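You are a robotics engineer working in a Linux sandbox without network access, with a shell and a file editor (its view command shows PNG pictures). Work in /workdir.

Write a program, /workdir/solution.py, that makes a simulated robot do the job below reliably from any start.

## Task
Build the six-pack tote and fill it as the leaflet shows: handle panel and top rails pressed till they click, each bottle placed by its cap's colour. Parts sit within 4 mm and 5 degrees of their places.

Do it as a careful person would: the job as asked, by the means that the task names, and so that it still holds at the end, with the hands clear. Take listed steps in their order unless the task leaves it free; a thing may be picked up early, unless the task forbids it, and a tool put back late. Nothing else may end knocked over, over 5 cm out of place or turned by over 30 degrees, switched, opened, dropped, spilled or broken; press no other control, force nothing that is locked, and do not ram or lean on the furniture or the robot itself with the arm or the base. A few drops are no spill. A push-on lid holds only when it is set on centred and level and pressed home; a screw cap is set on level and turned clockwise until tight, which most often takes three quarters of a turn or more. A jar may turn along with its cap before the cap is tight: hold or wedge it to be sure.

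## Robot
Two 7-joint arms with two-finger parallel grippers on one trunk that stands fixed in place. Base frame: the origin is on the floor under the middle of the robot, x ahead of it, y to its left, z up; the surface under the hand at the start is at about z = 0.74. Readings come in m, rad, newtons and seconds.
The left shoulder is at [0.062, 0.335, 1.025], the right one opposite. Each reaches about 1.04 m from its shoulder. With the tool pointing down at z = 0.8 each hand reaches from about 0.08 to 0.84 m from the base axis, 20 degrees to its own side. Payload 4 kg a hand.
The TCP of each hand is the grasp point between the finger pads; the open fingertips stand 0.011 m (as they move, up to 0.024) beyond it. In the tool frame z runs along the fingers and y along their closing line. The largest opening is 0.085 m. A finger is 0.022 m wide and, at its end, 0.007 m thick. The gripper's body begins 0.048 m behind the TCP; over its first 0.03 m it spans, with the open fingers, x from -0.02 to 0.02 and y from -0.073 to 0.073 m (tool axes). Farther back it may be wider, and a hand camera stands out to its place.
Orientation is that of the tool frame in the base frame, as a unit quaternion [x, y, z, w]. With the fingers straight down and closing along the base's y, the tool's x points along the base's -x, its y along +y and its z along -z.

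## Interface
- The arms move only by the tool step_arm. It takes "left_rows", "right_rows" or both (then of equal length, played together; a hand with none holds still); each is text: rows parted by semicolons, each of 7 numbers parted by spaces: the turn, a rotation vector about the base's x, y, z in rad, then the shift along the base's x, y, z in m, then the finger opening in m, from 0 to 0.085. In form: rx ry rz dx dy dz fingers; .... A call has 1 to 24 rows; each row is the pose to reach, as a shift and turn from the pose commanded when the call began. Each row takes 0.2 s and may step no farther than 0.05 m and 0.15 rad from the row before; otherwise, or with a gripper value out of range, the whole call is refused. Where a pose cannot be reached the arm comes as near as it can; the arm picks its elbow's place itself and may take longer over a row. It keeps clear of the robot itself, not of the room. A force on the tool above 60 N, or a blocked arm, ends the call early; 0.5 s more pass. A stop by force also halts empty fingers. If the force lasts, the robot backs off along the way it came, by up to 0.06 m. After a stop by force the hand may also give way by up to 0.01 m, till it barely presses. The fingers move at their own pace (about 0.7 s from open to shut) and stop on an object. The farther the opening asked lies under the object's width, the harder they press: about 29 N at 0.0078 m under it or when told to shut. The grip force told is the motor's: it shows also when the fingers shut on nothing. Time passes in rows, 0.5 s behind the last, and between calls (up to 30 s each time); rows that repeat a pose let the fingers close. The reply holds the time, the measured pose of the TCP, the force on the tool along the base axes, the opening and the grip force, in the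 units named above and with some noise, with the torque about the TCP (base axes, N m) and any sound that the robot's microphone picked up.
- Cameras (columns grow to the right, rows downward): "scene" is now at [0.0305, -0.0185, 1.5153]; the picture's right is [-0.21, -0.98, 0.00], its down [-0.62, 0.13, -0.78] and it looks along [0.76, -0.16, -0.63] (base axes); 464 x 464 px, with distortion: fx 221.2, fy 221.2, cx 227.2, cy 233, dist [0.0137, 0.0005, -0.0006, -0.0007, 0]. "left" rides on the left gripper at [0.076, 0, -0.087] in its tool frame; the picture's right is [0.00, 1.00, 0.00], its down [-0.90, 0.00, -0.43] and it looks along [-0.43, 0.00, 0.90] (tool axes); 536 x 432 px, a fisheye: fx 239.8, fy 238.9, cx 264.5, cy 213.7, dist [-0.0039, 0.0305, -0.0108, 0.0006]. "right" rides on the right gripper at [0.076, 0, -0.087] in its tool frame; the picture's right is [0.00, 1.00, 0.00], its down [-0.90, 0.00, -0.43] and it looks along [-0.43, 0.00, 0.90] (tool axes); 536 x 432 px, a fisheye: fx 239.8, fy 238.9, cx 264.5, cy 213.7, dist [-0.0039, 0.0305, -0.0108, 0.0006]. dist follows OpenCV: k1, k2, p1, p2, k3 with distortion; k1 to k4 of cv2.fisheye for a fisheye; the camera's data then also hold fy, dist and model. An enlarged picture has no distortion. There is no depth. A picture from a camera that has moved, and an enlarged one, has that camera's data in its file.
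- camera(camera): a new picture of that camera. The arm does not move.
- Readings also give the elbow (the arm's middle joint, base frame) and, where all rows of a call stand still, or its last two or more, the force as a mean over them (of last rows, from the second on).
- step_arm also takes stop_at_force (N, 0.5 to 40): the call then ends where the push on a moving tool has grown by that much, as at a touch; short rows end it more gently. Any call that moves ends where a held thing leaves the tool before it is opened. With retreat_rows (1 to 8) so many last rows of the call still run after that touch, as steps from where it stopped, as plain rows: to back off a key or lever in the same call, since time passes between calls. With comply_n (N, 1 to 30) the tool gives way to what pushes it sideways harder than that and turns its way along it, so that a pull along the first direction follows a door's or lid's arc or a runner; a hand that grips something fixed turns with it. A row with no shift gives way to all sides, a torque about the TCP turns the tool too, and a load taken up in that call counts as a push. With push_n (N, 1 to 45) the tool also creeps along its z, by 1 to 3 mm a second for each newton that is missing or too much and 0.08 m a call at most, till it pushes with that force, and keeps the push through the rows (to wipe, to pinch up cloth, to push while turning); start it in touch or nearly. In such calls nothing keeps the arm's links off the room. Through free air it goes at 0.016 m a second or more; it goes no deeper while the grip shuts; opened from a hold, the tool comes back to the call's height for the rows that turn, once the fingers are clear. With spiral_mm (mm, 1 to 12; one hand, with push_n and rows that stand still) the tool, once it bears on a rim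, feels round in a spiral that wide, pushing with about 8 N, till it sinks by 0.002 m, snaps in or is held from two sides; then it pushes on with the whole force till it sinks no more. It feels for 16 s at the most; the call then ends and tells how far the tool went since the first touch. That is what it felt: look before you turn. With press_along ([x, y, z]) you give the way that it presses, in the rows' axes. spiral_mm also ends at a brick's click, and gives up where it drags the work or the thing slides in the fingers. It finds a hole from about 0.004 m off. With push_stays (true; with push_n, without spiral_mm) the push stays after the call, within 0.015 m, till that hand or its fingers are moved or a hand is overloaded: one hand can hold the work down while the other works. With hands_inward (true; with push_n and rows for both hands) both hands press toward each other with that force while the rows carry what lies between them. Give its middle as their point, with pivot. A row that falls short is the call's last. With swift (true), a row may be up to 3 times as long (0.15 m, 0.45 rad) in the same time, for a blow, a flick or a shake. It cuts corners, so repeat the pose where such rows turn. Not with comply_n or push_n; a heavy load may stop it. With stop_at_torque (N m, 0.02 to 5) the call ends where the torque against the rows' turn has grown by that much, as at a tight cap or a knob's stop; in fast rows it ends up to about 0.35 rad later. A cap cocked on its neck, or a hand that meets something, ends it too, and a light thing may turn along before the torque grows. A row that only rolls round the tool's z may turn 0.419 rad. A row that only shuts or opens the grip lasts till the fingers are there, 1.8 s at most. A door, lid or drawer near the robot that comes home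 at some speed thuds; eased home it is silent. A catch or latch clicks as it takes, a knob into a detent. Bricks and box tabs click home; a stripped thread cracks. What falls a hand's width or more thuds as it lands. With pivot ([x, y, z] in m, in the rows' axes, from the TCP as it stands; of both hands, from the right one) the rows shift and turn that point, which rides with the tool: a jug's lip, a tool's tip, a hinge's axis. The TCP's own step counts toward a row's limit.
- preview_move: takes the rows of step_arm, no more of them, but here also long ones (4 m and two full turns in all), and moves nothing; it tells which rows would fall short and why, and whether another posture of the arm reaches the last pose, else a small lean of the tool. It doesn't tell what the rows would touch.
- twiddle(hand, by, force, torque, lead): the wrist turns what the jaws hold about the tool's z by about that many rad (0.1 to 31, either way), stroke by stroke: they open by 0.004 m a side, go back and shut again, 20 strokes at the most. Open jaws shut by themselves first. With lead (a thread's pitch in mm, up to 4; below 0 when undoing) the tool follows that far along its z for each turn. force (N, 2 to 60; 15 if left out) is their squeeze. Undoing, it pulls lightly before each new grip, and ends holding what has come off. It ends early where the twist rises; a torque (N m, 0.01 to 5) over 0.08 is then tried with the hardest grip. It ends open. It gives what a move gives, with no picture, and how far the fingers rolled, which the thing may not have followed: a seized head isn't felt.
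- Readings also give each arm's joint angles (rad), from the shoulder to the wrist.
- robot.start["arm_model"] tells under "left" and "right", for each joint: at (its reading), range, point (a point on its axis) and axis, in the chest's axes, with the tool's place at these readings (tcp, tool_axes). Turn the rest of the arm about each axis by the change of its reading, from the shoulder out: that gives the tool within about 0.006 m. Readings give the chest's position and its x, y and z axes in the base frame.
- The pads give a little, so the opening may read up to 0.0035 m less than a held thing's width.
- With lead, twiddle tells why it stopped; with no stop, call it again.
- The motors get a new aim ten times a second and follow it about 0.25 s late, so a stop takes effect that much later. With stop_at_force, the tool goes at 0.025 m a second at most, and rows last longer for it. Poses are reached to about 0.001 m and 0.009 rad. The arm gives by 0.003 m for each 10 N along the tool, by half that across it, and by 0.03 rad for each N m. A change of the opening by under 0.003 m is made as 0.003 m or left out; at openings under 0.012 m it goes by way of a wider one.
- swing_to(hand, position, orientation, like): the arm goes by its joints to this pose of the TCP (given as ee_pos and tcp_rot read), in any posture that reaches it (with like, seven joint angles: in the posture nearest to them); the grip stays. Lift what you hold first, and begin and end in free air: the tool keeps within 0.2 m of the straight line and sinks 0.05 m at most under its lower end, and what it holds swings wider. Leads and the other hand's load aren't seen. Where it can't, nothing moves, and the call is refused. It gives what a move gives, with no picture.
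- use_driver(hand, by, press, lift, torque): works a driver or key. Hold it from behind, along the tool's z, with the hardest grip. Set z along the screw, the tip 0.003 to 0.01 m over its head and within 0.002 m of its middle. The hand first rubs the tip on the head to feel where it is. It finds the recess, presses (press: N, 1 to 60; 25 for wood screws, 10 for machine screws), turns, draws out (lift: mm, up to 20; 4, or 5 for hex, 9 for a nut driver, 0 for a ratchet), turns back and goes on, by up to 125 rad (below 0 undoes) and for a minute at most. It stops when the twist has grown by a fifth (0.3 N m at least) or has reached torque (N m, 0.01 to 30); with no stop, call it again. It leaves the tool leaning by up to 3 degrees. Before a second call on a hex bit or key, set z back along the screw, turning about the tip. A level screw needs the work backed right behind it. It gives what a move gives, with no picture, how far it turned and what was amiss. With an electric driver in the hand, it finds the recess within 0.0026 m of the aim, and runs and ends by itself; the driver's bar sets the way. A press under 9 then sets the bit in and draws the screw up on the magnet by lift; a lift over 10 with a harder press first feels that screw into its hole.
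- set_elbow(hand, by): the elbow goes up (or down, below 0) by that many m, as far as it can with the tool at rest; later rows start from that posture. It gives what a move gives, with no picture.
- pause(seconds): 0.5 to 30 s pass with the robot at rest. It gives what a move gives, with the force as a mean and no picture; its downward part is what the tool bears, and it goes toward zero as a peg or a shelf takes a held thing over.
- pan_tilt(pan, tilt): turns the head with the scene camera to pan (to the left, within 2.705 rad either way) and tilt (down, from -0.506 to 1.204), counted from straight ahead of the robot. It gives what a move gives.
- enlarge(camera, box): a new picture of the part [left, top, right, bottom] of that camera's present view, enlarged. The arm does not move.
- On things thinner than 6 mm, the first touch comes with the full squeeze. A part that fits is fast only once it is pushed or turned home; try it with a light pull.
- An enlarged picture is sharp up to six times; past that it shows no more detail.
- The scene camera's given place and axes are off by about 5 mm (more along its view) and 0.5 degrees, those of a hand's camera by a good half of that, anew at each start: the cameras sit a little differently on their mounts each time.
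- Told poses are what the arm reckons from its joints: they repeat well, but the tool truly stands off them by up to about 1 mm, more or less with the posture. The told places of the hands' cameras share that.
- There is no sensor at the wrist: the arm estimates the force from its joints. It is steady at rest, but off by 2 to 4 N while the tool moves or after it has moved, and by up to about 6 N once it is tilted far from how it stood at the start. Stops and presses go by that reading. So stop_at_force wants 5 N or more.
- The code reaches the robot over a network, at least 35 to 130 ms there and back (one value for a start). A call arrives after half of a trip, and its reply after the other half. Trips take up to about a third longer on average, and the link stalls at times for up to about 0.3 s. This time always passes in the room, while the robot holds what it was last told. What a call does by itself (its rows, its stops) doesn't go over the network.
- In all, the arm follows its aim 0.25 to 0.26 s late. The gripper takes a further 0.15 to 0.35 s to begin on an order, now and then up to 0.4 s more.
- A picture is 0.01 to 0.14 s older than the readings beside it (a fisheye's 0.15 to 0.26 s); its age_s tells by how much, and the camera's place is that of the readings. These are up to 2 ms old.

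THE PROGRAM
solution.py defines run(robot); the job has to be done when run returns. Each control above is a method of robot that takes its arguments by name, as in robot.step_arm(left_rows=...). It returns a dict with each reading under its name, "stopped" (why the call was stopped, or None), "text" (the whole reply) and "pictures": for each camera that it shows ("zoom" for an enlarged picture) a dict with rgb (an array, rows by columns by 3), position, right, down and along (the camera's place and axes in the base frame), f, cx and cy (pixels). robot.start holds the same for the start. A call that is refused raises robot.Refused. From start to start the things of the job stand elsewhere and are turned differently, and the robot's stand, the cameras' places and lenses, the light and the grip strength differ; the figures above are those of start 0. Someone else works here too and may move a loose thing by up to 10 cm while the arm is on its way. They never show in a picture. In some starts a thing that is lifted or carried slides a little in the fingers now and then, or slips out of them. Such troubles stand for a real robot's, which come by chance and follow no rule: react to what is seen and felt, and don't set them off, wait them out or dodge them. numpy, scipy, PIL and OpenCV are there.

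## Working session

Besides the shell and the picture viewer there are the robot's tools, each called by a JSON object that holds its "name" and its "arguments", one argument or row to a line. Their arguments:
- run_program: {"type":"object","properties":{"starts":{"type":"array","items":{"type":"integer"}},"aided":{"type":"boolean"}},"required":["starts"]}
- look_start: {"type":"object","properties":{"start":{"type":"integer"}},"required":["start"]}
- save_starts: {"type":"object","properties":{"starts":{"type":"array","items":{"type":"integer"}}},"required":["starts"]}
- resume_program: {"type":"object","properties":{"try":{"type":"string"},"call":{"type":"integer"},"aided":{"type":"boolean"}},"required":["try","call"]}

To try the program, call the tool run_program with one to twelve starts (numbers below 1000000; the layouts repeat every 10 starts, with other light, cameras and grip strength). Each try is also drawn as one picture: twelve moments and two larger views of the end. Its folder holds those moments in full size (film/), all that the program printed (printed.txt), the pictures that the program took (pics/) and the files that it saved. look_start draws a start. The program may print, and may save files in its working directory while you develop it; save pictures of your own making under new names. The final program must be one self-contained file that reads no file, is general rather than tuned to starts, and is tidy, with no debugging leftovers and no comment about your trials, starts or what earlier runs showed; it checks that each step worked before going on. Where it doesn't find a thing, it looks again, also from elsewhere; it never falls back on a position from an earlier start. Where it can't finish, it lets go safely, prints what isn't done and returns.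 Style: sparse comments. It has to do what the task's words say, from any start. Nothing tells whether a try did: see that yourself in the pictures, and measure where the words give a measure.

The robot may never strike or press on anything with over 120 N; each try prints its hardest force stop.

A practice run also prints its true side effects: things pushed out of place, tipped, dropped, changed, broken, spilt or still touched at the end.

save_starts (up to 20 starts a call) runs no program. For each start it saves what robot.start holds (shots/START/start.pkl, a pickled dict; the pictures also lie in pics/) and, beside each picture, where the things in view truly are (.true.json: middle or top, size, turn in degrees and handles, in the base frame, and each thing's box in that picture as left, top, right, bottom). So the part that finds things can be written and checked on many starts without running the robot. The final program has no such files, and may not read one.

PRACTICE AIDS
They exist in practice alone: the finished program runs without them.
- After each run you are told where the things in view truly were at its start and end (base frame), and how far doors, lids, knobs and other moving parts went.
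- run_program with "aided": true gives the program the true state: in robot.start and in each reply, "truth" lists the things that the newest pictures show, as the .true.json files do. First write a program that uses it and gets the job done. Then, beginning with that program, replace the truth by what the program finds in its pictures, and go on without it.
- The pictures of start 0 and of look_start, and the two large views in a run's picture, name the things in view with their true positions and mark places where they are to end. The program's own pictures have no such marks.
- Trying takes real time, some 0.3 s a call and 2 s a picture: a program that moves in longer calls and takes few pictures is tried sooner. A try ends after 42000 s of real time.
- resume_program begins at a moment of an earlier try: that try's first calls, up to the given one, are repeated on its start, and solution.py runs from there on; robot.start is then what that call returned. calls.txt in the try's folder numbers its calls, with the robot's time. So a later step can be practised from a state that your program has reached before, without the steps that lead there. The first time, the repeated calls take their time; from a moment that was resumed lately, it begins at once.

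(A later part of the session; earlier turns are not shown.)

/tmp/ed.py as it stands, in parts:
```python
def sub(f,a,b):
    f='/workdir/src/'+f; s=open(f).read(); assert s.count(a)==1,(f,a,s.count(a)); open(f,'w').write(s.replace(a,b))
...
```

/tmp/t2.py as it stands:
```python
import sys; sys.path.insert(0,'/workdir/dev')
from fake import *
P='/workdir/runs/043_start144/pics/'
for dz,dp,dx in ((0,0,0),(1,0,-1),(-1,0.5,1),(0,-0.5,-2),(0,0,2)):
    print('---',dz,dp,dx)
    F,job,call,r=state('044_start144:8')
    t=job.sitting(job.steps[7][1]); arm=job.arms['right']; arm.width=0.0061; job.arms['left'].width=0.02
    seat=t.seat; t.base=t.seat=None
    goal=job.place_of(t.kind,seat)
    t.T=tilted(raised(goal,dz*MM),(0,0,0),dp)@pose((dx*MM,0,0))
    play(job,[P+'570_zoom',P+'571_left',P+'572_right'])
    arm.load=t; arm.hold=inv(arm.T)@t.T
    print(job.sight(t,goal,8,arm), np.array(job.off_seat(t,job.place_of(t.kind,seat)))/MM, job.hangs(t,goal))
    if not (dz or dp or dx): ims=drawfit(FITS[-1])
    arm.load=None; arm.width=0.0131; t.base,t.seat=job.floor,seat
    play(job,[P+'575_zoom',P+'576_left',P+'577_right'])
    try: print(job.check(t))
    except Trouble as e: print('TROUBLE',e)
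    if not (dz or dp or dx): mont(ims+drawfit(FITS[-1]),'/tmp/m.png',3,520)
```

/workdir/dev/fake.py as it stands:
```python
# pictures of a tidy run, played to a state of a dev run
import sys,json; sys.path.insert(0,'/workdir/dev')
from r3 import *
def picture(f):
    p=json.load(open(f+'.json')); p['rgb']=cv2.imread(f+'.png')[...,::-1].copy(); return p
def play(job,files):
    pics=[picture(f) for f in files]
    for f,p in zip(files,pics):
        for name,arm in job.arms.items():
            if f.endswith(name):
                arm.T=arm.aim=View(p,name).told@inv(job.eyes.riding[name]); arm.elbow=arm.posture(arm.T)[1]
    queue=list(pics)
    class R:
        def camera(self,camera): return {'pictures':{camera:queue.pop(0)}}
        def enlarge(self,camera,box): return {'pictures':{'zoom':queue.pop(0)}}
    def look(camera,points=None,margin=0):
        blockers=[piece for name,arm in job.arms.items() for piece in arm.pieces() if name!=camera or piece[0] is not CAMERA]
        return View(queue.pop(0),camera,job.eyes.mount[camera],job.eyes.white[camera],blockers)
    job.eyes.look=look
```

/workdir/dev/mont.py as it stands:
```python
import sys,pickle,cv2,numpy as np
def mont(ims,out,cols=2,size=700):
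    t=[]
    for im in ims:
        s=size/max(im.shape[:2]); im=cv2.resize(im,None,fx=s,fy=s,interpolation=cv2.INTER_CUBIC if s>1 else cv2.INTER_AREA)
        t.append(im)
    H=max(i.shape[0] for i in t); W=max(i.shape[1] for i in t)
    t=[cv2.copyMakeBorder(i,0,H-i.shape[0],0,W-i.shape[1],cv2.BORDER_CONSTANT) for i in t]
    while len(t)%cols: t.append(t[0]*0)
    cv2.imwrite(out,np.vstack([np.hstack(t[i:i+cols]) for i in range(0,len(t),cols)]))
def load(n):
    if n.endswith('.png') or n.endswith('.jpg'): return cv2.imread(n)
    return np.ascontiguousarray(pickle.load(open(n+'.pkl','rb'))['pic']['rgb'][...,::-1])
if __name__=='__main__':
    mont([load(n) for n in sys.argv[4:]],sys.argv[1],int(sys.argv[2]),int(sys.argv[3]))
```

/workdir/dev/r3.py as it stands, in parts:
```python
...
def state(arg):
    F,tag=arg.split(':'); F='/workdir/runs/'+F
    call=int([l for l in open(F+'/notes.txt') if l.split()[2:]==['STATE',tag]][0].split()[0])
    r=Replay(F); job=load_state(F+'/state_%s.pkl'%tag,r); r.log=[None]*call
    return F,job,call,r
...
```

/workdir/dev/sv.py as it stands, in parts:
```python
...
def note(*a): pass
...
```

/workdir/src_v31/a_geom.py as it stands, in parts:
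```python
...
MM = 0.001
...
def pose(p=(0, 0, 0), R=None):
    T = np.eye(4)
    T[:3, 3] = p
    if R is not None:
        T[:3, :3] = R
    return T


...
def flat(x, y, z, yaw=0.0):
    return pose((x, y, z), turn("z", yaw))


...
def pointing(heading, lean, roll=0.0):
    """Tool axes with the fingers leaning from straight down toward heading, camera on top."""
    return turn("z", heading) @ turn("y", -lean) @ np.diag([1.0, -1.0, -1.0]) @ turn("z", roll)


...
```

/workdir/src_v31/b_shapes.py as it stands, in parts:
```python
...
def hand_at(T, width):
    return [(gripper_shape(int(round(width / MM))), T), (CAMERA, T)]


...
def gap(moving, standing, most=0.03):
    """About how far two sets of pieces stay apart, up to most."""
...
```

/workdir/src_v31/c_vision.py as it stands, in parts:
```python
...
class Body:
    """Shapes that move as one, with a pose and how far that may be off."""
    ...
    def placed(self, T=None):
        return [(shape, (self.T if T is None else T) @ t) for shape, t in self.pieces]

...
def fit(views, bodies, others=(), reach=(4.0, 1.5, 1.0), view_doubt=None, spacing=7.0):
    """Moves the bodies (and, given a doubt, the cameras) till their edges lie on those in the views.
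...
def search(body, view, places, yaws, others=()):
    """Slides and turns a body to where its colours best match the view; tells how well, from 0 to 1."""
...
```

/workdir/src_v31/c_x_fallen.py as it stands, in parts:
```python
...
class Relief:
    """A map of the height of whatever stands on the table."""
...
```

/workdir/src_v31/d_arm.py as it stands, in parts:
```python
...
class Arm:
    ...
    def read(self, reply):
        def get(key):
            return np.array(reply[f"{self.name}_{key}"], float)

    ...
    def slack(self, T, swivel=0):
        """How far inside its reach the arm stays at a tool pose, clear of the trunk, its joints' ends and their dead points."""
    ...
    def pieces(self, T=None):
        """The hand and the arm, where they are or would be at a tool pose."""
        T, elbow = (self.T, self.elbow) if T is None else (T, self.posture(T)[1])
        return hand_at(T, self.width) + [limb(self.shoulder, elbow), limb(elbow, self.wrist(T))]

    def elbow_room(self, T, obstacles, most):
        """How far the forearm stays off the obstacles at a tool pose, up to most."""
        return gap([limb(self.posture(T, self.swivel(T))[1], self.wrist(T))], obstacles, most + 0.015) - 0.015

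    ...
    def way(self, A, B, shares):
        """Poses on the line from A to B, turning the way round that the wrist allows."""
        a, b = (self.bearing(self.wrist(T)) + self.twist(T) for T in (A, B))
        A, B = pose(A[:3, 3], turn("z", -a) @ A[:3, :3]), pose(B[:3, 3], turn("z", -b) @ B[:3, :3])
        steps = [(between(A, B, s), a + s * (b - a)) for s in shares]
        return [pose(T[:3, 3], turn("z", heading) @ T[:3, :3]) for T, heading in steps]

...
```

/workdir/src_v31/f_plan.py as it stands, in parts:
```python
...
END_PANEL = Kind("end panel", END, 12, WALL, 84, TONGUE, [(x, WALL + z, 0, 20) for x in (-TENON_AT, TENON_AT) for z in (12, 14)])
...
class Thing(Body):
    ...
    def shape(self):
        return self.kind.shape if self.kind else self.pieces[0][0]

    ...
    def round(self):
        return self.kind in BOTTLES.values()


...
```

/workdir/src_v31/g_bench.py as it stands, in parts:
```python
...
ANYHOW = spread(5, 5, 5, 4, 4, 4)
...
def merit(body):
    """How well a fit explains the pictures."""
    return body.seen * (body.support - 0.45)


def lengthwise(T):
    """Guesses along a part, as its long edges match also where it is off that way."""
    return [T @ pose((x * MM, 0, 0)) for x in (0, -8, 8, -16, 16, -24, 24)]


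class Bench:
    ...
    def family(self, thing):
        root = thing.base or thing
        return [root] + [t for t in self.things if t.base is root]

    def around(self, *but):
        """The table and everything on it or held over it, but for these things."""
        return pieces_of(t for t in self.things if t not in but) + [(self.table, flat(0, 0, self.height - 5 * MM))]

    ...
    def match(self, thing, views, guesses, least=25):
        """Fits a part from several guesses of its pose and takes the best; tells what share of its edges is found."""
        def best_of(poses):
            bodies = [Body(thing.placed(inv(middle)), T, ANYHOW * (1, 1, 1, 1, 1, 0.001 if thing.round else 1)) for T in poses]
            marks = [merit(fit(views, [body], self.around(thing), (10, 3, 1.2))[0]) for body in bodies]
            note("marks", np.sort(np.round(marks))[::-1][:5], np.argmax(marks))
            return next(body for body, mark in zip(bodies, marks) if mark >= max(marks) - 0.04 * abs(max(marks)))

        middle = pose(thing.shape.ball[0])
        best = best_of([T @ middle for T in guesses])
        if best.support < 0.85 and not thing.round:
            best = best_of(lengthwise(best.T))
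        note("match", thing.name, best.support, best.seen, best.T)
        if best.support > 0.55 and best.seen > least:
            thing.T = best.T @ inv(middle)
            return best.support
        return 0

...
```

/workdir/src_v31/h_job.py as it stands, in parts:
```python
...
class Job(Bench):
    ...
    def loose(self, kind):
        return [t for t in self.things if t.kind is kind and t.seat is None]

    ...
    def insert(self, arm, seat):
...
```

```bash
cd /workdir; python3 - <<'E'
import glob,re,numpy as np
rows=[]
for f in sorted(glob.glob('runs/0[2-4]*_start*/notes.txt')):
    L=open(f).read().split('\n')
    for i,l in enumerate(L):
        m=re.search(r' (DROP|LET) ([a-z\- ]+) \[([^|]+)\|([^\]]+)\]',l)
        if m and 'bottle' not in m[2]:
            p=np.array(m[3].split(),float); yaw=float(m[4].split()[2]); end=None
            for k in L[i+1:]:
                if re.search(r' (DROP|LET) ',k): break
                t=re.search(r'TRACKED '+m[2]+r' \[([^|]+)\|',k)
                if t: end=np.array(t[1].split(),float); break
                if 'not to be seen' in k: end='unseen'; break
            print(f.split('/')[1],m[1],'%-13s'%m[2],p.round(),'yaw %4.0f'%yaw, end if not isinstance(end,np.ndarray) else '%s  d=%s'%(end.round(),(end-p)[:2].round()))
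E
```

```text
022_start50 LET end panel     [624.  94. 777.] yaw   11 unseen
022_start51 LET top rail      [ 763. -105.  759.] yaw   77 [ 764. -104.  740.]  d=[1. 0.]
022_start51 LET top rail      [ 766. -106.  760.] yaw   78 [ 764. -105.  753.]  d=[-2.  1.]
022_start52 LET end panel     [644.  40. 860.] yaw   -3 [630. 109. 771.]  d=[-14.  69.]
022_start52 LET divider       [659.  98. 896.] yaw   -2 unseen
022_start53 LET top rail      [ 570. -141.  771.] yaw   75 [ 568. -141.  742.]  d=[-2.  0.]
022_start53 LET top rail      [ 787. -163.  771.] yaw  -38 [ 808. -136.  753.]  d=[21. 27.]
022_start54 LET end panel     [608.  62. 836.] yaw   -9 [617.  60. 768.]  d=[ 9. -1.]
022_start54 LET divider       [615. -46. 895.] yaw   -2 [614. -46. 750.]  d=[-2.  1.]
022_start55 LET top rail      [548. 151. 759.] yaw   86 [548. 151. 740.]  d=[-0.  0.]
022_start55 LET top rail      [ 891. -227.  770.] yaw   59 [ 890. -228.  753.]  d=[-2. -1.]
022_start56 LET top rail      [812. -63. 759.] yaw -106 [809. -61. 754.]  d=[-3.  2.]
022_start56 LET top rail      [ 803. -174.  765.] yaw   39 [ 804. -154.  754.]  d=[ 0. 20.]
022_start56 DROP end panel     [720.  87. 791.] yaw   -3 unseen
022_start57 LET end panel     [671. 104. 848.] yaw   22 unseen
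023_start60 LET end panel     [625.  68. 884.] yaw   39 [612.  89. 769.]  d=[-13.  21.]
023_start60 LET divider       [ 621. -109.  834.] yaw    3 [ 622. -109.  766.]  d=[2. 0.]
023_start61 DROP divider       [653. -85. 894.] yaw    7 [ 681. -149.  758.]  d=[ 28. -65.]
023_start61 LET handle panel  [650.  35. 896.] yaw  -32 [658.  28. 775.]  d=[ 8. -7.]
023_start61 DROP handle panel  [649.  27. 901.] yaw  -32 [714.  -2. 754.]  d=[ 65. -29.]
023_start61 LET plain slat    [ 530. -220.  954.] yaw -106 unseen
023_start63 LET divider       [628. -82. 896.] yaw   -1 [ 631. -104.  760.]  d=[  3. -22.]
023_start64 LET divider       [ 614. -119.  835.] yaw   -3 [ 610. -118.  764.]  d=[-5.  0.]
023_start64 LET divider       [ 617. -149.  800.] yaw   -4 [ 620. -149.  752.]  d=[ 4. -0.]
023_start65 LET divider       [640. -74. 894.] yaw    0 [638. -93. 756.]  d=[ -3. -19.]
023_start67 LET divider       [664.   5. 896.] yaw    9 [687.  54. 769.]  d=[24. 49.]
023_start69 LET end panel     [662.  93. 859.] yaw  -52 [694. 143. 770.]  d=[32. 49.]
024_start33 DROP top rail      [ 816. -223.  765.] yaw  -28 [ 817. -220.  740.]  d=[1. 4.]
024_start38 DROP divider       [ 611. -134.  789.] yaw    1 [ 614. -133.  754.]  d=[3. 1.]
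024_start38 DROP plain slat    [ 654. -357.  774.] yaw   -6 [ 654. -359.  743.]  d=[ 0. -2.]
024_start73 DROP top rail      [ 827. -176.  853.] yaw   -8 [ 830. -180.  740.]  d=[ 4. -3.]
024_start77 DROP name slat     [ 758. -448.  784.] yaw  -20 [ 756. -449.  746.]  d=[-1. -1.]
025_start30 DROP name slat     [ 758. -481.  776.] yaw -175 [ 758. -481.  747.]  d=[-0.  0.]
025_start30 DROP name slat     [ 758. -480.  774.] yaw -176 [ 757. -480.  747.]  d=[-1.  0.]
025_start32 DROP plain slat    [ 665. -354.  812.] yaw -153 [ 668. -354.  746.]  d=[ 3. -0.]
025_start38 DROP top rail      [537. 141. 771.] yaw   84 [538. 141. 740.]  d=[ 0. -0.]
030_start111 DROP plain slat    [ 685. -520.  775.] yaw -160 [ 683. -522.  747.]  d=[-2. -2.]
030_start111 DROP plain slat    [ 685. -522.  773.] yaw -160 [ 682. -522.  747.]  d=[-2.  0.]
030_start111 DROP top rail      [ 804. -201.  794.] yaw   33 [ 803. -199.  742.]  d=[-0.  2.]
030_start113 DROP end panel     [650. 100. 859.] yaw  -43 [686. 147. 771.]  d=[36. 47.]
030_start119 DROP name slat     [ 700. -363.  780.] yaw   27 [ 688. -385.  756.]  d=[-12. -22.]
032_start118 DROP top rail      [558. -92. 769.] yaw   74 [ 567. -130.  741.]  d=[  8. -39.]
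032_start118 DROP top rail      [ 737. -278.  903.] yaw   19 [ 784. -284.  741.]  d=[47. -6.]
036_start120 LET end panel     [ 613. -116.  800.] yaw    3 [ 606. -139.  769.]  d=[ -8. -22.]
036_start121 DROP top rail      [571. -96. 771.] yaw   91 [575. -95. 742.]  d=[4. 1.]
036_start121 DROP top rail      [575. -96. 770.] yaw   90 [573. -93. 742.]  d=[-2.  4.]
036_start121 DROP top rail      [574. -93. 770.] yaw   96 [574. -93. 741.]  d=[0. 0.]
036_start121 LET end panel     [650. -78. 828.] yaw    8 [681. 149. 758.]  d=[ 32. 227.]
036_start123 LET divider       [615. -86. 836.] yaw   -2 [ 612. -116.  760.]  d=[ -3. -30.]
036_start125 DROP divider       [716.  82. 884.] yaw    3 [722.  84. 752.]  d=[6. 1.]
036_start125 LET divider       [ 621. -102.  772.] yaw   -1 [ 620. -102.  756.]  d=[-0. -1.]
036_start126 LET end panel     [729. -89. 883.] yaw   -1 [633. -95. 837.]  d=[-96.  -6.]
036_start127 LET handle panel  [677. 126. 898.] yaw   -5 [686. 110. 767.]  d=[  9. -15.]
036_start127 LET plain slat    [ 748. -410.  821.] yaw   37 [ 749. -423.  778.]  d=[  1. -13.]
041_start122 LET plain slat    [ 754. -324.  818.] yaw -103 [ 754. -347.  756.]  d=[  0. -23.]
041_start122 LET plain slat    [ 604. -353.  908.] yaw -108 [ 556. -345.  744.]  d=[-48.   8.]
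041_start124 LET handle panel  [619.  67. 789.] yaw  -44 unseen
041_start128 LET plain slat    [ 748. -267.  842.] yaw   91 [ 759. -266.  767.]  d=[11.  1.]
041_start128 LET plain slat    [ 592. -352.  884.] yaw   48 [ 586. -336.  758.]  d=[-6. 15.]
041_start129 LET plain slat    [ 713. -396.  784.] yaw -140 [ 708. -415.  759.]  d=[ -4. -19.]
041_start130 LET name slat     [ 681. -180.  871.] yaw  -93 [ 768. -183.  758.]  d=[87. -3.]
041_start130 LET name slat     [ 539. -476.  800.] yaw  -92 [ 524. -479.  756.]  d=[-15.  -3.]
041_start131 LET name slat     [ 554. -451.  775.] yaw -125 unseen
041_start131 LET plain slat    [ 749. -314.  788.] yaw  -85 [ 749. -316.  738.]  d=[-0. -2.]
042_start124 LET handle panel  [618.  65. 788.] yaw  -46 None
042_start124 LET plain slat    [ 604. -492.  799.] yaw -132 [ 632. -508.  780.]  d=[ 28. -16.]
```

```bash
cd /workdir; grep -A4 "LET end panel" runs/036_start121/notes.txt | cut -c1-150; grep -A6 "LET name slat" runs/041_start131/notes.txt | cut -c1-150; grep -A5 "LET plain slat" runs/023_start61/notes.txt | cut -c1-150; cat > solution.py <<'E'
def run(robot):
    s = robot.start
    print(s["text"][:900])
    for i in range(3):
        r = robot.enlarge(camera="scene", box=[130, 170, 330, 370])
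        print([(t["name"], t.get("middle")) for t in r.get("truth", []) if "end" in t["name"]])
        robot.camera(camera="left")
        print([l for l in robot.pause(seconds=0.5)["text"].splitlines() if "heard" in l or "width" in l])
E
```

```text
 315  579 LET end panel [649.8 -78.4 828.5|-0.14 -0.18 7.60]
 315  579 AGAIN the end panel has slipped in the fingers
 320  590 STATE l9
 322  590 still end panel 0.90 226
 334  621 TEXT right hand out of reach, approached as far as the arm can: row 8 (row 8: joint 6 at its end (1 is at the shoulder); short by 0.037 m an
 579  899 LET name slat [554.5 -451.3 775.2|0.30 0.32 -124.55]
 579  899 AGAIN the name slat has slipped in the fingers
 585  909 STATE l2
 601  940 marks [  4. -46. -54. -55. -57.] 8
 601  940 marks [11.  8.  6.  5.  2.] 2
 601  940 match name slat 0.50 209 [578.2 -454.4 762.2|42.43 9.68 -132.59]
 605  966 marks [  53. -101. -120. -131. -132.] 8
 515  862 LET plain slat [529.5 -219.7 954.1|0.38 -0.10 -106.30]
 515  862 AGAIN the plain slat has slipped out of the fingers
 519  870 STATE l4
 521  870 still divider 0.94 86
 521  870 still end panel 0.96 240
 521  870 still end panel 0.98 302
```

{"name": "resume_program", "arguments": {
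  "try": "043_start142",
  "call": 207,
  "aided": true
}}

```text
start 142: the program ran to its end; ended at 366 s after 9 calls; force stops 0; side effects: tote end on the floor; picture: runs/045_start142/film.png
truly, at the start (base frame, m): tote floor middle [0.709, -0.131, 0.748], turned -96.0 degrees; end panel middle [0.661, 0.135, 0.806], turned -91.0 degrees; cross divider middle [0.659, 0.059, 0.787], turned -1.0 degrees; end panel middle [0.662, 0.173, 0.806], turned -91.0 degrees; cross divider middle [0.66, 0.097, 0.787], turned -1.0 degrees; plain slat middle [0.664, -0.353, 0.762], turned 27.0 degrees; plain slat middle [0.679, -0.384, 0.762], turned 27.0 degrees; name slat middle [0.694, -0.414, 0.762], turned 27.0 degrees; name slat middle [0.71, -0.444, 0.762], turned 27.0 degrees; plain slat middle [0.725, -0.475, 0.762], turned 27.0 degrees; plain slat middle [0.74, -0.505, 0.762], turned 27.0 degrees; yellow-capped bottle middle [0.6, 0.298, 0.853], turned -28.0 degrees; red-capped bottle middle [0.761, 0.382, 0.853], turned -63.0 degrees; blue-capped bottle middle [0.921, 0.286, 0.853], turned -67.0 degrees; yellow-capped bottle middle [0.74, -0.607, 0.853], turned 91.0 degrees; red-capped bottle middle [0.942, -0.589, 0.853], turned 135.0 degrees
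truly, at the end (base frame, m): tote floor middle [0.623, -0.128, 0.748], turned -96.0 degrees; end panel middle [0.634, -0.021, 0.804], turned 84.0 degrees; cross divider middle [0.659, 0.059, 0.787], turned -1.0 degrees; end panel middle [0.211, -0.239, 0.006], turned -21.0 degrees; cross divider middle [0.659, 0.097, 0.787], turned -1.0 degrees; plain slat middle [0.664, -0.353, 0.762], turned 27.0 degrees; plain slat middle [0.679, -0.384, 0.762], turned 27.0 degrees; name slat middle [0.694, -0.414, 0.762], turned 27.0 degrees; name slat middle [0.71, -0.444, 0.762], turned 27.0 degrees; plain slat middle [0.725, -0.475, 0.762], turned 27.0 degrees; plain slat middle [0.74, -0.505, 0.762], turned 27.0 degrees; yellow-capped bottle middle [0.6, 0.298, 0.853], turned -28.0 degrees; red-capped bottle middle [0.761, 0.382, 0.853], turned -63.0 degrees; blue-capped bottle middle [0.921, 0.286, 0.853], turned -67.0 degrees; yellow-capped bottle middle [0.74, -0.607, 0.853], turned 91.0 degrees; red-capped bottle middle [0.942, -0.589, 0.853], turned 135.0 degrees
t: 361.3
left_ee_pos: [0.5318, -0.1994, 0.99]
left_tcp_rot: [0.94, -0.043, 0.337, 0.018]
left_ft_force: [-0.9, 0.0, -1.2]
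left_ft_torque: [-0.31, -0.39, -0.12]
left_gripper_width: 0.0
left_grasp_force: 26.2
left_joint angles: [0.653, 0.946, -1.002, 1.152, 1.466, 1.368, -1.59]
left_elbow: [0.333, 0.1311, 1.275]
right_ee_pos: [0.4699, -0.7695, 1.12]
right_tcp_rot: [0.922, -0.354, 0.146, 0.057]
right_ft_force: [0.9, -0.8, 2.1]
right_ft_torque: [0.26, 0.14, -0.02]
right_gripper_width: 0.025
right_grasp_force: 0.0
right_joint angles: [-0.574, 0.489, 0.492, 1.065, -0.307, 1.333, 0.278]
right_elbow: [0.225, -0.4441, 1.3948]
left joints allow a turn about the tool's z of: [4.538, -1.396]
chest position: [-0.0002, 0.0, 1.0248]
chest axes: [[1.0, -0.0001, 0.0], [0.0001, 1.0, 0.0], [0.0, 0.0, 1.0]]
head pan, tilt: [-0.169, 0.737]
stopped in row 14 (left hand): the held thing left the tool; the comm
[('end panel', None), ('end panel', None)]
['left_gripper_width: 0.0', 'right_gripper_width: 0.025']
[('end panel', None), ('end panel', None)]
['left_gripper_width: 0.0', 'right_gripper_width: 0.025']
[('end panel', None), ('end panel', None)]
['left_gripper_width: 0.0', 'right_gripper_width: 0.025']
```

```bash
cd /workdir; cp /tmp/final_043.py solution.py; ls runs/045_start142/pics | grep png | tail -8; P=runs/045_start142/pics; python3 dev/mont.py /tmp/m.png 3 430 $(ls $P/*.png | tail -6)
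```

```text
243_zoom.png
244_left.png
246_zoom.png
247_left.png
249_zoom.png
250_left.png
```

View /tmp/m.png

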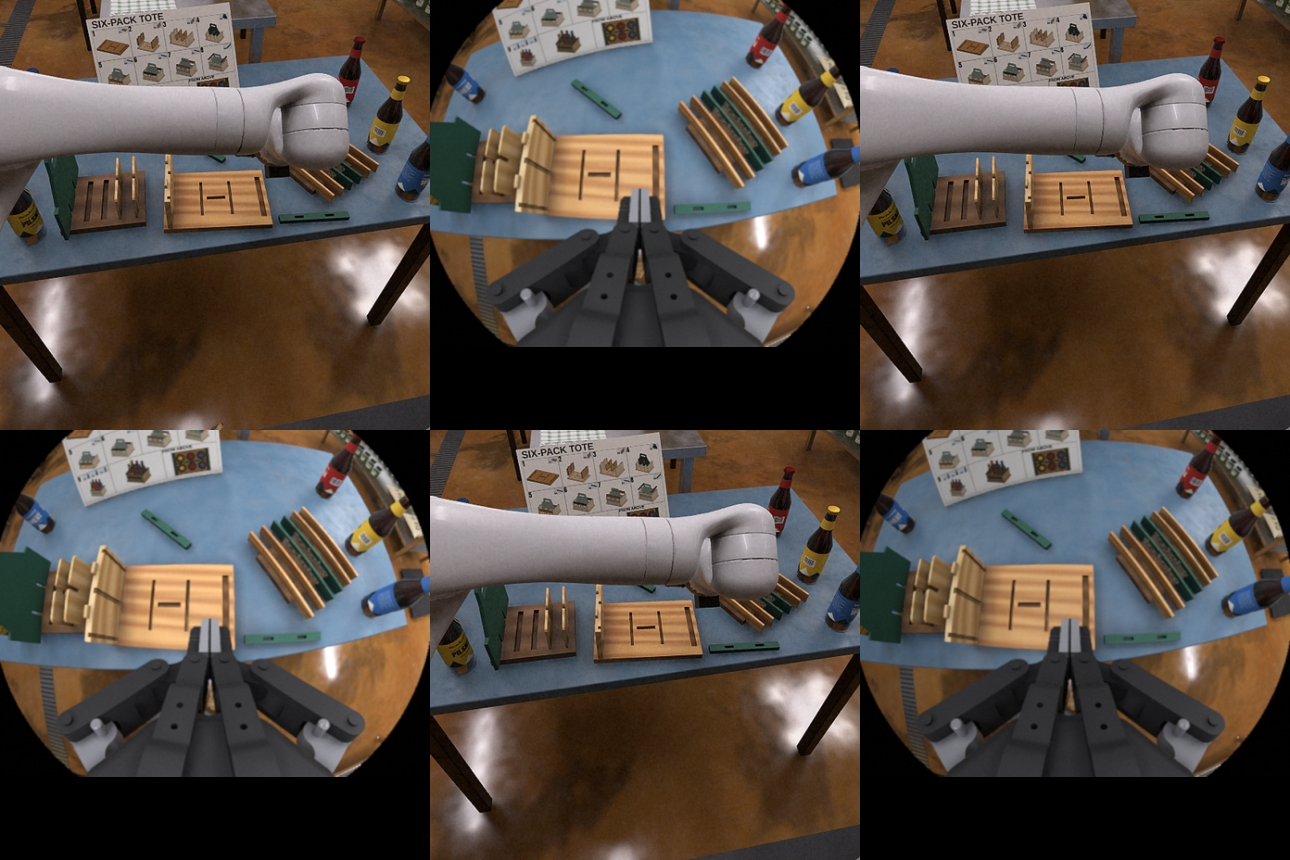

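```bash
cd /workdir; python3 - <<'E'
exec(open('/tmp/ed.py').read())
sub('g_bench.py','''            best = best_of(lengthwise(best.T))
''','''            room = min(gap(best.placed(), self.around(thing), MM), 0) - 1.5 * MM
            best = best_of(lengthwise(best.T), lambda body: gap(body.placed(), self.around(thing), MM) > room) or best
''')
sub('g_bench.py','''        def best_of(poses):
            bodies = [Body(thing.placed(inv(middle)), T, ANYHOW * (1, 1, 1, 1, 1, 0.001 if thing.round else 1)) for T in poses]
            marks = [merit(fit(views, [body], self.around(thing), (10, 3, 1.2))[0]) for body in bodies]
            note("marks", np.sort(np.round(marks))[::-1][:5], np.argmax(marks))
            return next(body for body, mark in zip(bodies, marks) if mark >= max(marks) - 0.04 * abs(max(marks)))
''','''        def best_of(poses, possible=bool):
            bodies = [Body(thing.placed(inv(middle)), T, ANYHOW * (1, 1, 1, 1, 1, 0.001 if thing.round else 1)) for T in poses]
            bodies = [body for body in bodies if possible(fit(views, [body], self.around(thing), (10, 3, 1.2))[0])]
            marks = [merit(body) for body in bodies]
            note("marks", np.sort(np.round(marks))[::-1][:5])
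            return next((body for body, mark in zip(bodies, marks) if mark >= max(marks) - 0.04 * abs(max(marks))), None)
''')
E
python3 /tmp/t2.py 2>&1 | grep -v sight | cut -c1-200; cat > /tmp/t3.py <<'E'
import sys; sys.path.insert(0,'/workdir/dev')
from fake import *
F,job,call,r=state('044_start144:8')
for t in job.family(job.floor)[1:]:
    print(t.name,[round(gap(t.placed(t.T@pose((x*MM,0,0))),job.around(t),MM)/MM,1) for x in (0,1,2,3,4,6,8,12,16,24)])
F,job,call,r=state('044_start142:1')
arm=job.arms['left']; t=job.loose(END_PANEL)[0]; obs=job.around(t)+job.arms['right'].pieces()
for y in (0.17,0.1,0,-0.1):
    T=pose((0.56,y,0.97),pointing(0,40)); t0=time.time()
    for i in range(20): g=gap(hand_at(T,0.012)+t.placed(flat(0.64,y,0.87)),obs,0.016)
    t1=time.time()
    for i in range(20): arm.elbow_room(T,obs,0.016)
    t2=time.time()
    for i in range(20): arm.slack(T)
    t3=time.time()
    for i in range(20): arm.way(T,arm.rest,np.linspace(0,1,20))
    print(g,[round(x*50,2) for x in (t1-t0,t2-t1,t3-t2,time.time()-t3)],'ms')
t0=time.time(); Relief(obs,0.74); print(time.time()-t0, len(hand_at(T,0.012)[0][0].wires), len(t.shape.wires))
E
python3 /tmp/t3.py
```

```text
--- 0 0 0
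True [ 0.77 -0.37] True
 581    0 marks [39. 36. 36. 22. 19.]
 581    0 marks [51. 47. 46. 46. 44.]
 581    0 match name slat 0.86 124 [667.2 -183.8 803.3|-0.30 -0.05 -94.23]
 581    0 CHECK name slat [-0.72 -0.17 -0.83 -0.09 -0.08 -0.01]
True
--- 1 0 -1
True [ 1.18 -0.31] True
 581    0 marks [41. 37. 36. 35. 20.]
 581    0 marks [54. 51. 49. 49. 47.]
 581    0 match name slat 0.86 133 [668.2 -168.8 804.7|-0.20 -1.18 -94.32]
 581    0 CHECK name slat [-15.3   -0.23   0.47   0.    -1.17  -0.07]
TROUBLE the name slat does not sit in its place
--- -1 0.5 1
True [ 1.68 -0.3 ] True
 581    0 CHECK name slat [ 0.57  0.08 -0.76  0.45 -0.1  -0.03]
True
--- 0 -0.5 -2
True [ 2.29 -0.14] True
 581    0 marks [41. 40. 36. 26. 19.]
 581    0 marks [53. 49. 47. 46. 44.]
 581    0 match name slat 0.86 128 [667.3 -181.6 803.3|-0.23 -0.03 -94.27]
 581    0 CHECK name slat [-2.99 -0.23 -0.85 -0.04 -0.07 -0.06]
True
--- 0 0 2
True [ 2.25 -0.29] True
 581    0 CHECK name slat [ 1.22 -0.08 -0.82  0.26 -0.09 -0.07]
True
divider [np.float64(-4.5), np.float64(-4.5), np.float64(-4.5), np.float64(-4.5), np.float64(-4.5), np.float64(-4.5), np.float64(-4.5), np.float64(-4.5), np.float64(-4.5), np.float64(-4.5)]
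divider [np.float64(-4.5), np.float64(-4.5), np.float64(-4.5), np.float64(-4.5), np.float64(-4.5), np.float64(-4.5), np.float64(-4.5), np.float64(-4.5), np.float64(-4.5), np.float64(-4.5)]
end panel [np.float64(-5.3), np.float64(-5.3), np.float64(-5.3), np.float64(-5.3), np.float64(-5.3), np.float64(-5.3), np.float64(-5.3), np.float64(-5.3), np.float64(-5.3), np.float64(-5.3)]
end panel [np.float64(-5.4), np.float64(-5.4), np.float64(-5.4), np.float64(-5.4), np.float64(-5.4), np.float64(-5.4), np.float64(-5.4), np.float64(-5.4), np.float64(-5.4), np.float64(-5.4)]
handle panel [np.float64(-5.4), np.float64(-5.6), np.float64(-4.6), np.float64(-4.5), np.float64(-4.5), np.float64(-4.5), np.float64(-4.5), np.float64(-5.9), np.float64(-4.5), np.float64(-5.6)]
plain slat [np.float64(-5.4), np.float64(-5.6), np.float64(-4.6), np.float64(-3.6), np.float64(-2.6), np.float64(-0.6), np.float64(-1.4), np.float64(-5.4), np.float64(-2.6), np.float64(-5.5)]
name slat [np.float64(-5.4), np.float64(-5.7), np.float64(-4.7), np.float64(-3.7), np.float64(-2.7), np.float64(-0.7), np.float64(-1.4), np.float64(-5.4), np.float64(-2.6), np.float64(-5.5)]
plain slat [np.float64(-5.4), np.float64(-5.6), np.float64(-4.6), np.float64(-3.6), np.float64(-2.6), np.float64(-0.6), np.float64(-1.5), np.float64(-5.5), np.float64(-2.5), np.float64(-5.5)]
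0.016 [0.96, 0.42, 0.04, 1.1] ms
0.011032465362264661 [0.68, 0.4, 0.04, 1.03] ms
-0.0022183663610592097 [0.8, 0.4, 0.04, 1.03] ms
0.016 [0.31, 0.41, 0.04, 1.03] ms
0.9608957767486572 766 172
```

```bash
cd /workdir; ls; ls src; wc -l src/*; diff -r src src_v31; cat /tmp/ed.py; cat dev/b.sh; cat dev/final.py
```

```text
dev
pics
runs
shots
solution.py
src
src_v19
src_v24
src_v25
src_v27
src_v28
src_v29
src_v30
src_v31
start0
a_geom.py
b_shapes.py
c_vision.py
c_x_fallen.py
d_arm.py
e_eyes.py
f_plan.py
g_bench.py
h_job.py
   117 src/a_geom.py
   299 src/b_shapes.py
   325 src/c_vision.py
   110 src/c_x_fallen.py
   190 src/d_arm.py
    62 src/e_eyes.py
   340 src/f_plan.py
   404 src/g_bench.py
  1025 src/h_job.py
  2872 total
diff -r src/g_bench.py src_v31/g_bench.py
195c195
<         def best_of(poses, possible=bool):
---
>         def best_of(poses):
197,200c197,199
<             bodies = [body for body in bodies if possible(fit(views, [body], self.around(thing), (10, 3, 1.2))[0])]
<             marks = [merit(body) for body in bodies]
<             note("marks", np.sort(np.round(marks))[::-1][:5])
<             return next((body for body, mark in zip(bodies, marks) if mark >= max(marks) - 0.04 * abs(max(marks))), None)
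---
>             marks = [merit(fit(views, [body], self.around(thing), (10, 3, 1.2))[0]) for body in bodies]
>             note("marks", np.sort(np.round(marks))[::-1][:5], np.argmax(marks))
>             return next(body for body, mark in zip(bodies, marks) if mark >= max(marks) - 0.04 * abs(max(marks)))
205,206c204
<             room = min(gap(best.placed(), self.around(thing), MM), 0) - 1.5 * MM
<             best = best_of(lengthwise(best.T), lambda body: gap(body.placed(), self.around(thing), MM) > room) or best
---
>             best = best_of(lengthwise(best.T))
def sub(f,a,b):
    f='/workdir/src/'+f; s=open(f).read(); assert s.count(a)==1,(f,a,s.count(a)); open(f,'w').write(s.replace(a,b))
def cut(f,a,z,b):
    f='/workdir/src/'+f; s=open(f).read(); assert s.count(a)==1,(f,a,s.count(a)); i=s.index(a); j=s.index(z,i+1) if z else len(s); open(f,'w').write(s[:i]+b+s[j:])
#!/bin/sh
# b.sh RESUME LAST [extra files]
cd /workdir; R="$1"; L="$2"; shift; shift
sed "1s|.*|RESUME, LAST = $R, $L|" dev/m1.py > /tmp/m1x.py; dev/build.sh /tmp/m1x.py "$@"
# writes the tidy solution.py: the sources without the notes
import ast,glob,sys
src=''.join(open(f).read() for f in sorted(glob.glob('/workdir/src/[a-y]_*.py')))
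def only_note(s):
    if isinstance(s,ast.Expr): return isinstance(s.value,ast.Call) and getattr(s.value.func,'id',None)=='note'
    return isinstance(s,ast.If) and not s.orelse and all(map(only_note,s.body))
drop=set()
for n in ast.walk(ast.parse(src)):
    if only_note(n): drop|=set(range(n.lineno-1,n.end_lineno))
out=''.join(l for i,l in enumerate(src.splitlines(True)) if i not in drop).rstrip()+'\n'
tree=ast.parse(out); assert 'note(' not in out
for f in ast.walk(tree):
    if isinstance(f,ast.FunctionDef):
        names=[n for n in ast.walk(f) if isinstance(n,ast.Name)]
        un={n.id for n in names if isinstance(n.ctx,ast.Store)}-{n.id for n in names if isinstance(n.ctx,ast.Load)}-{'_'}
        if un: print('unused in',f.name,un)
import re
for n in set(re.findall(r'def (\w+)',out))|{t.id for s in tree.body if isinstance(s,ast.Assign) for x in s.targets for t in ast.walk(x) if isinstance(t,ast.Name)}|{a.name for s in tree.body if isinstance(s,ast.ImportFrom) for a in s.names}:
    if len(re.findall(r'\b'+n+r'\b',out))<2 and n!='run': print('never used',n)
open(sys.argv[1] if len(sys.argv)>1 else '/workdir/solution.py','w').write(out); print(len(out.splitlines()),'lines, longest',max(map(len,out.splitlines())))
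```

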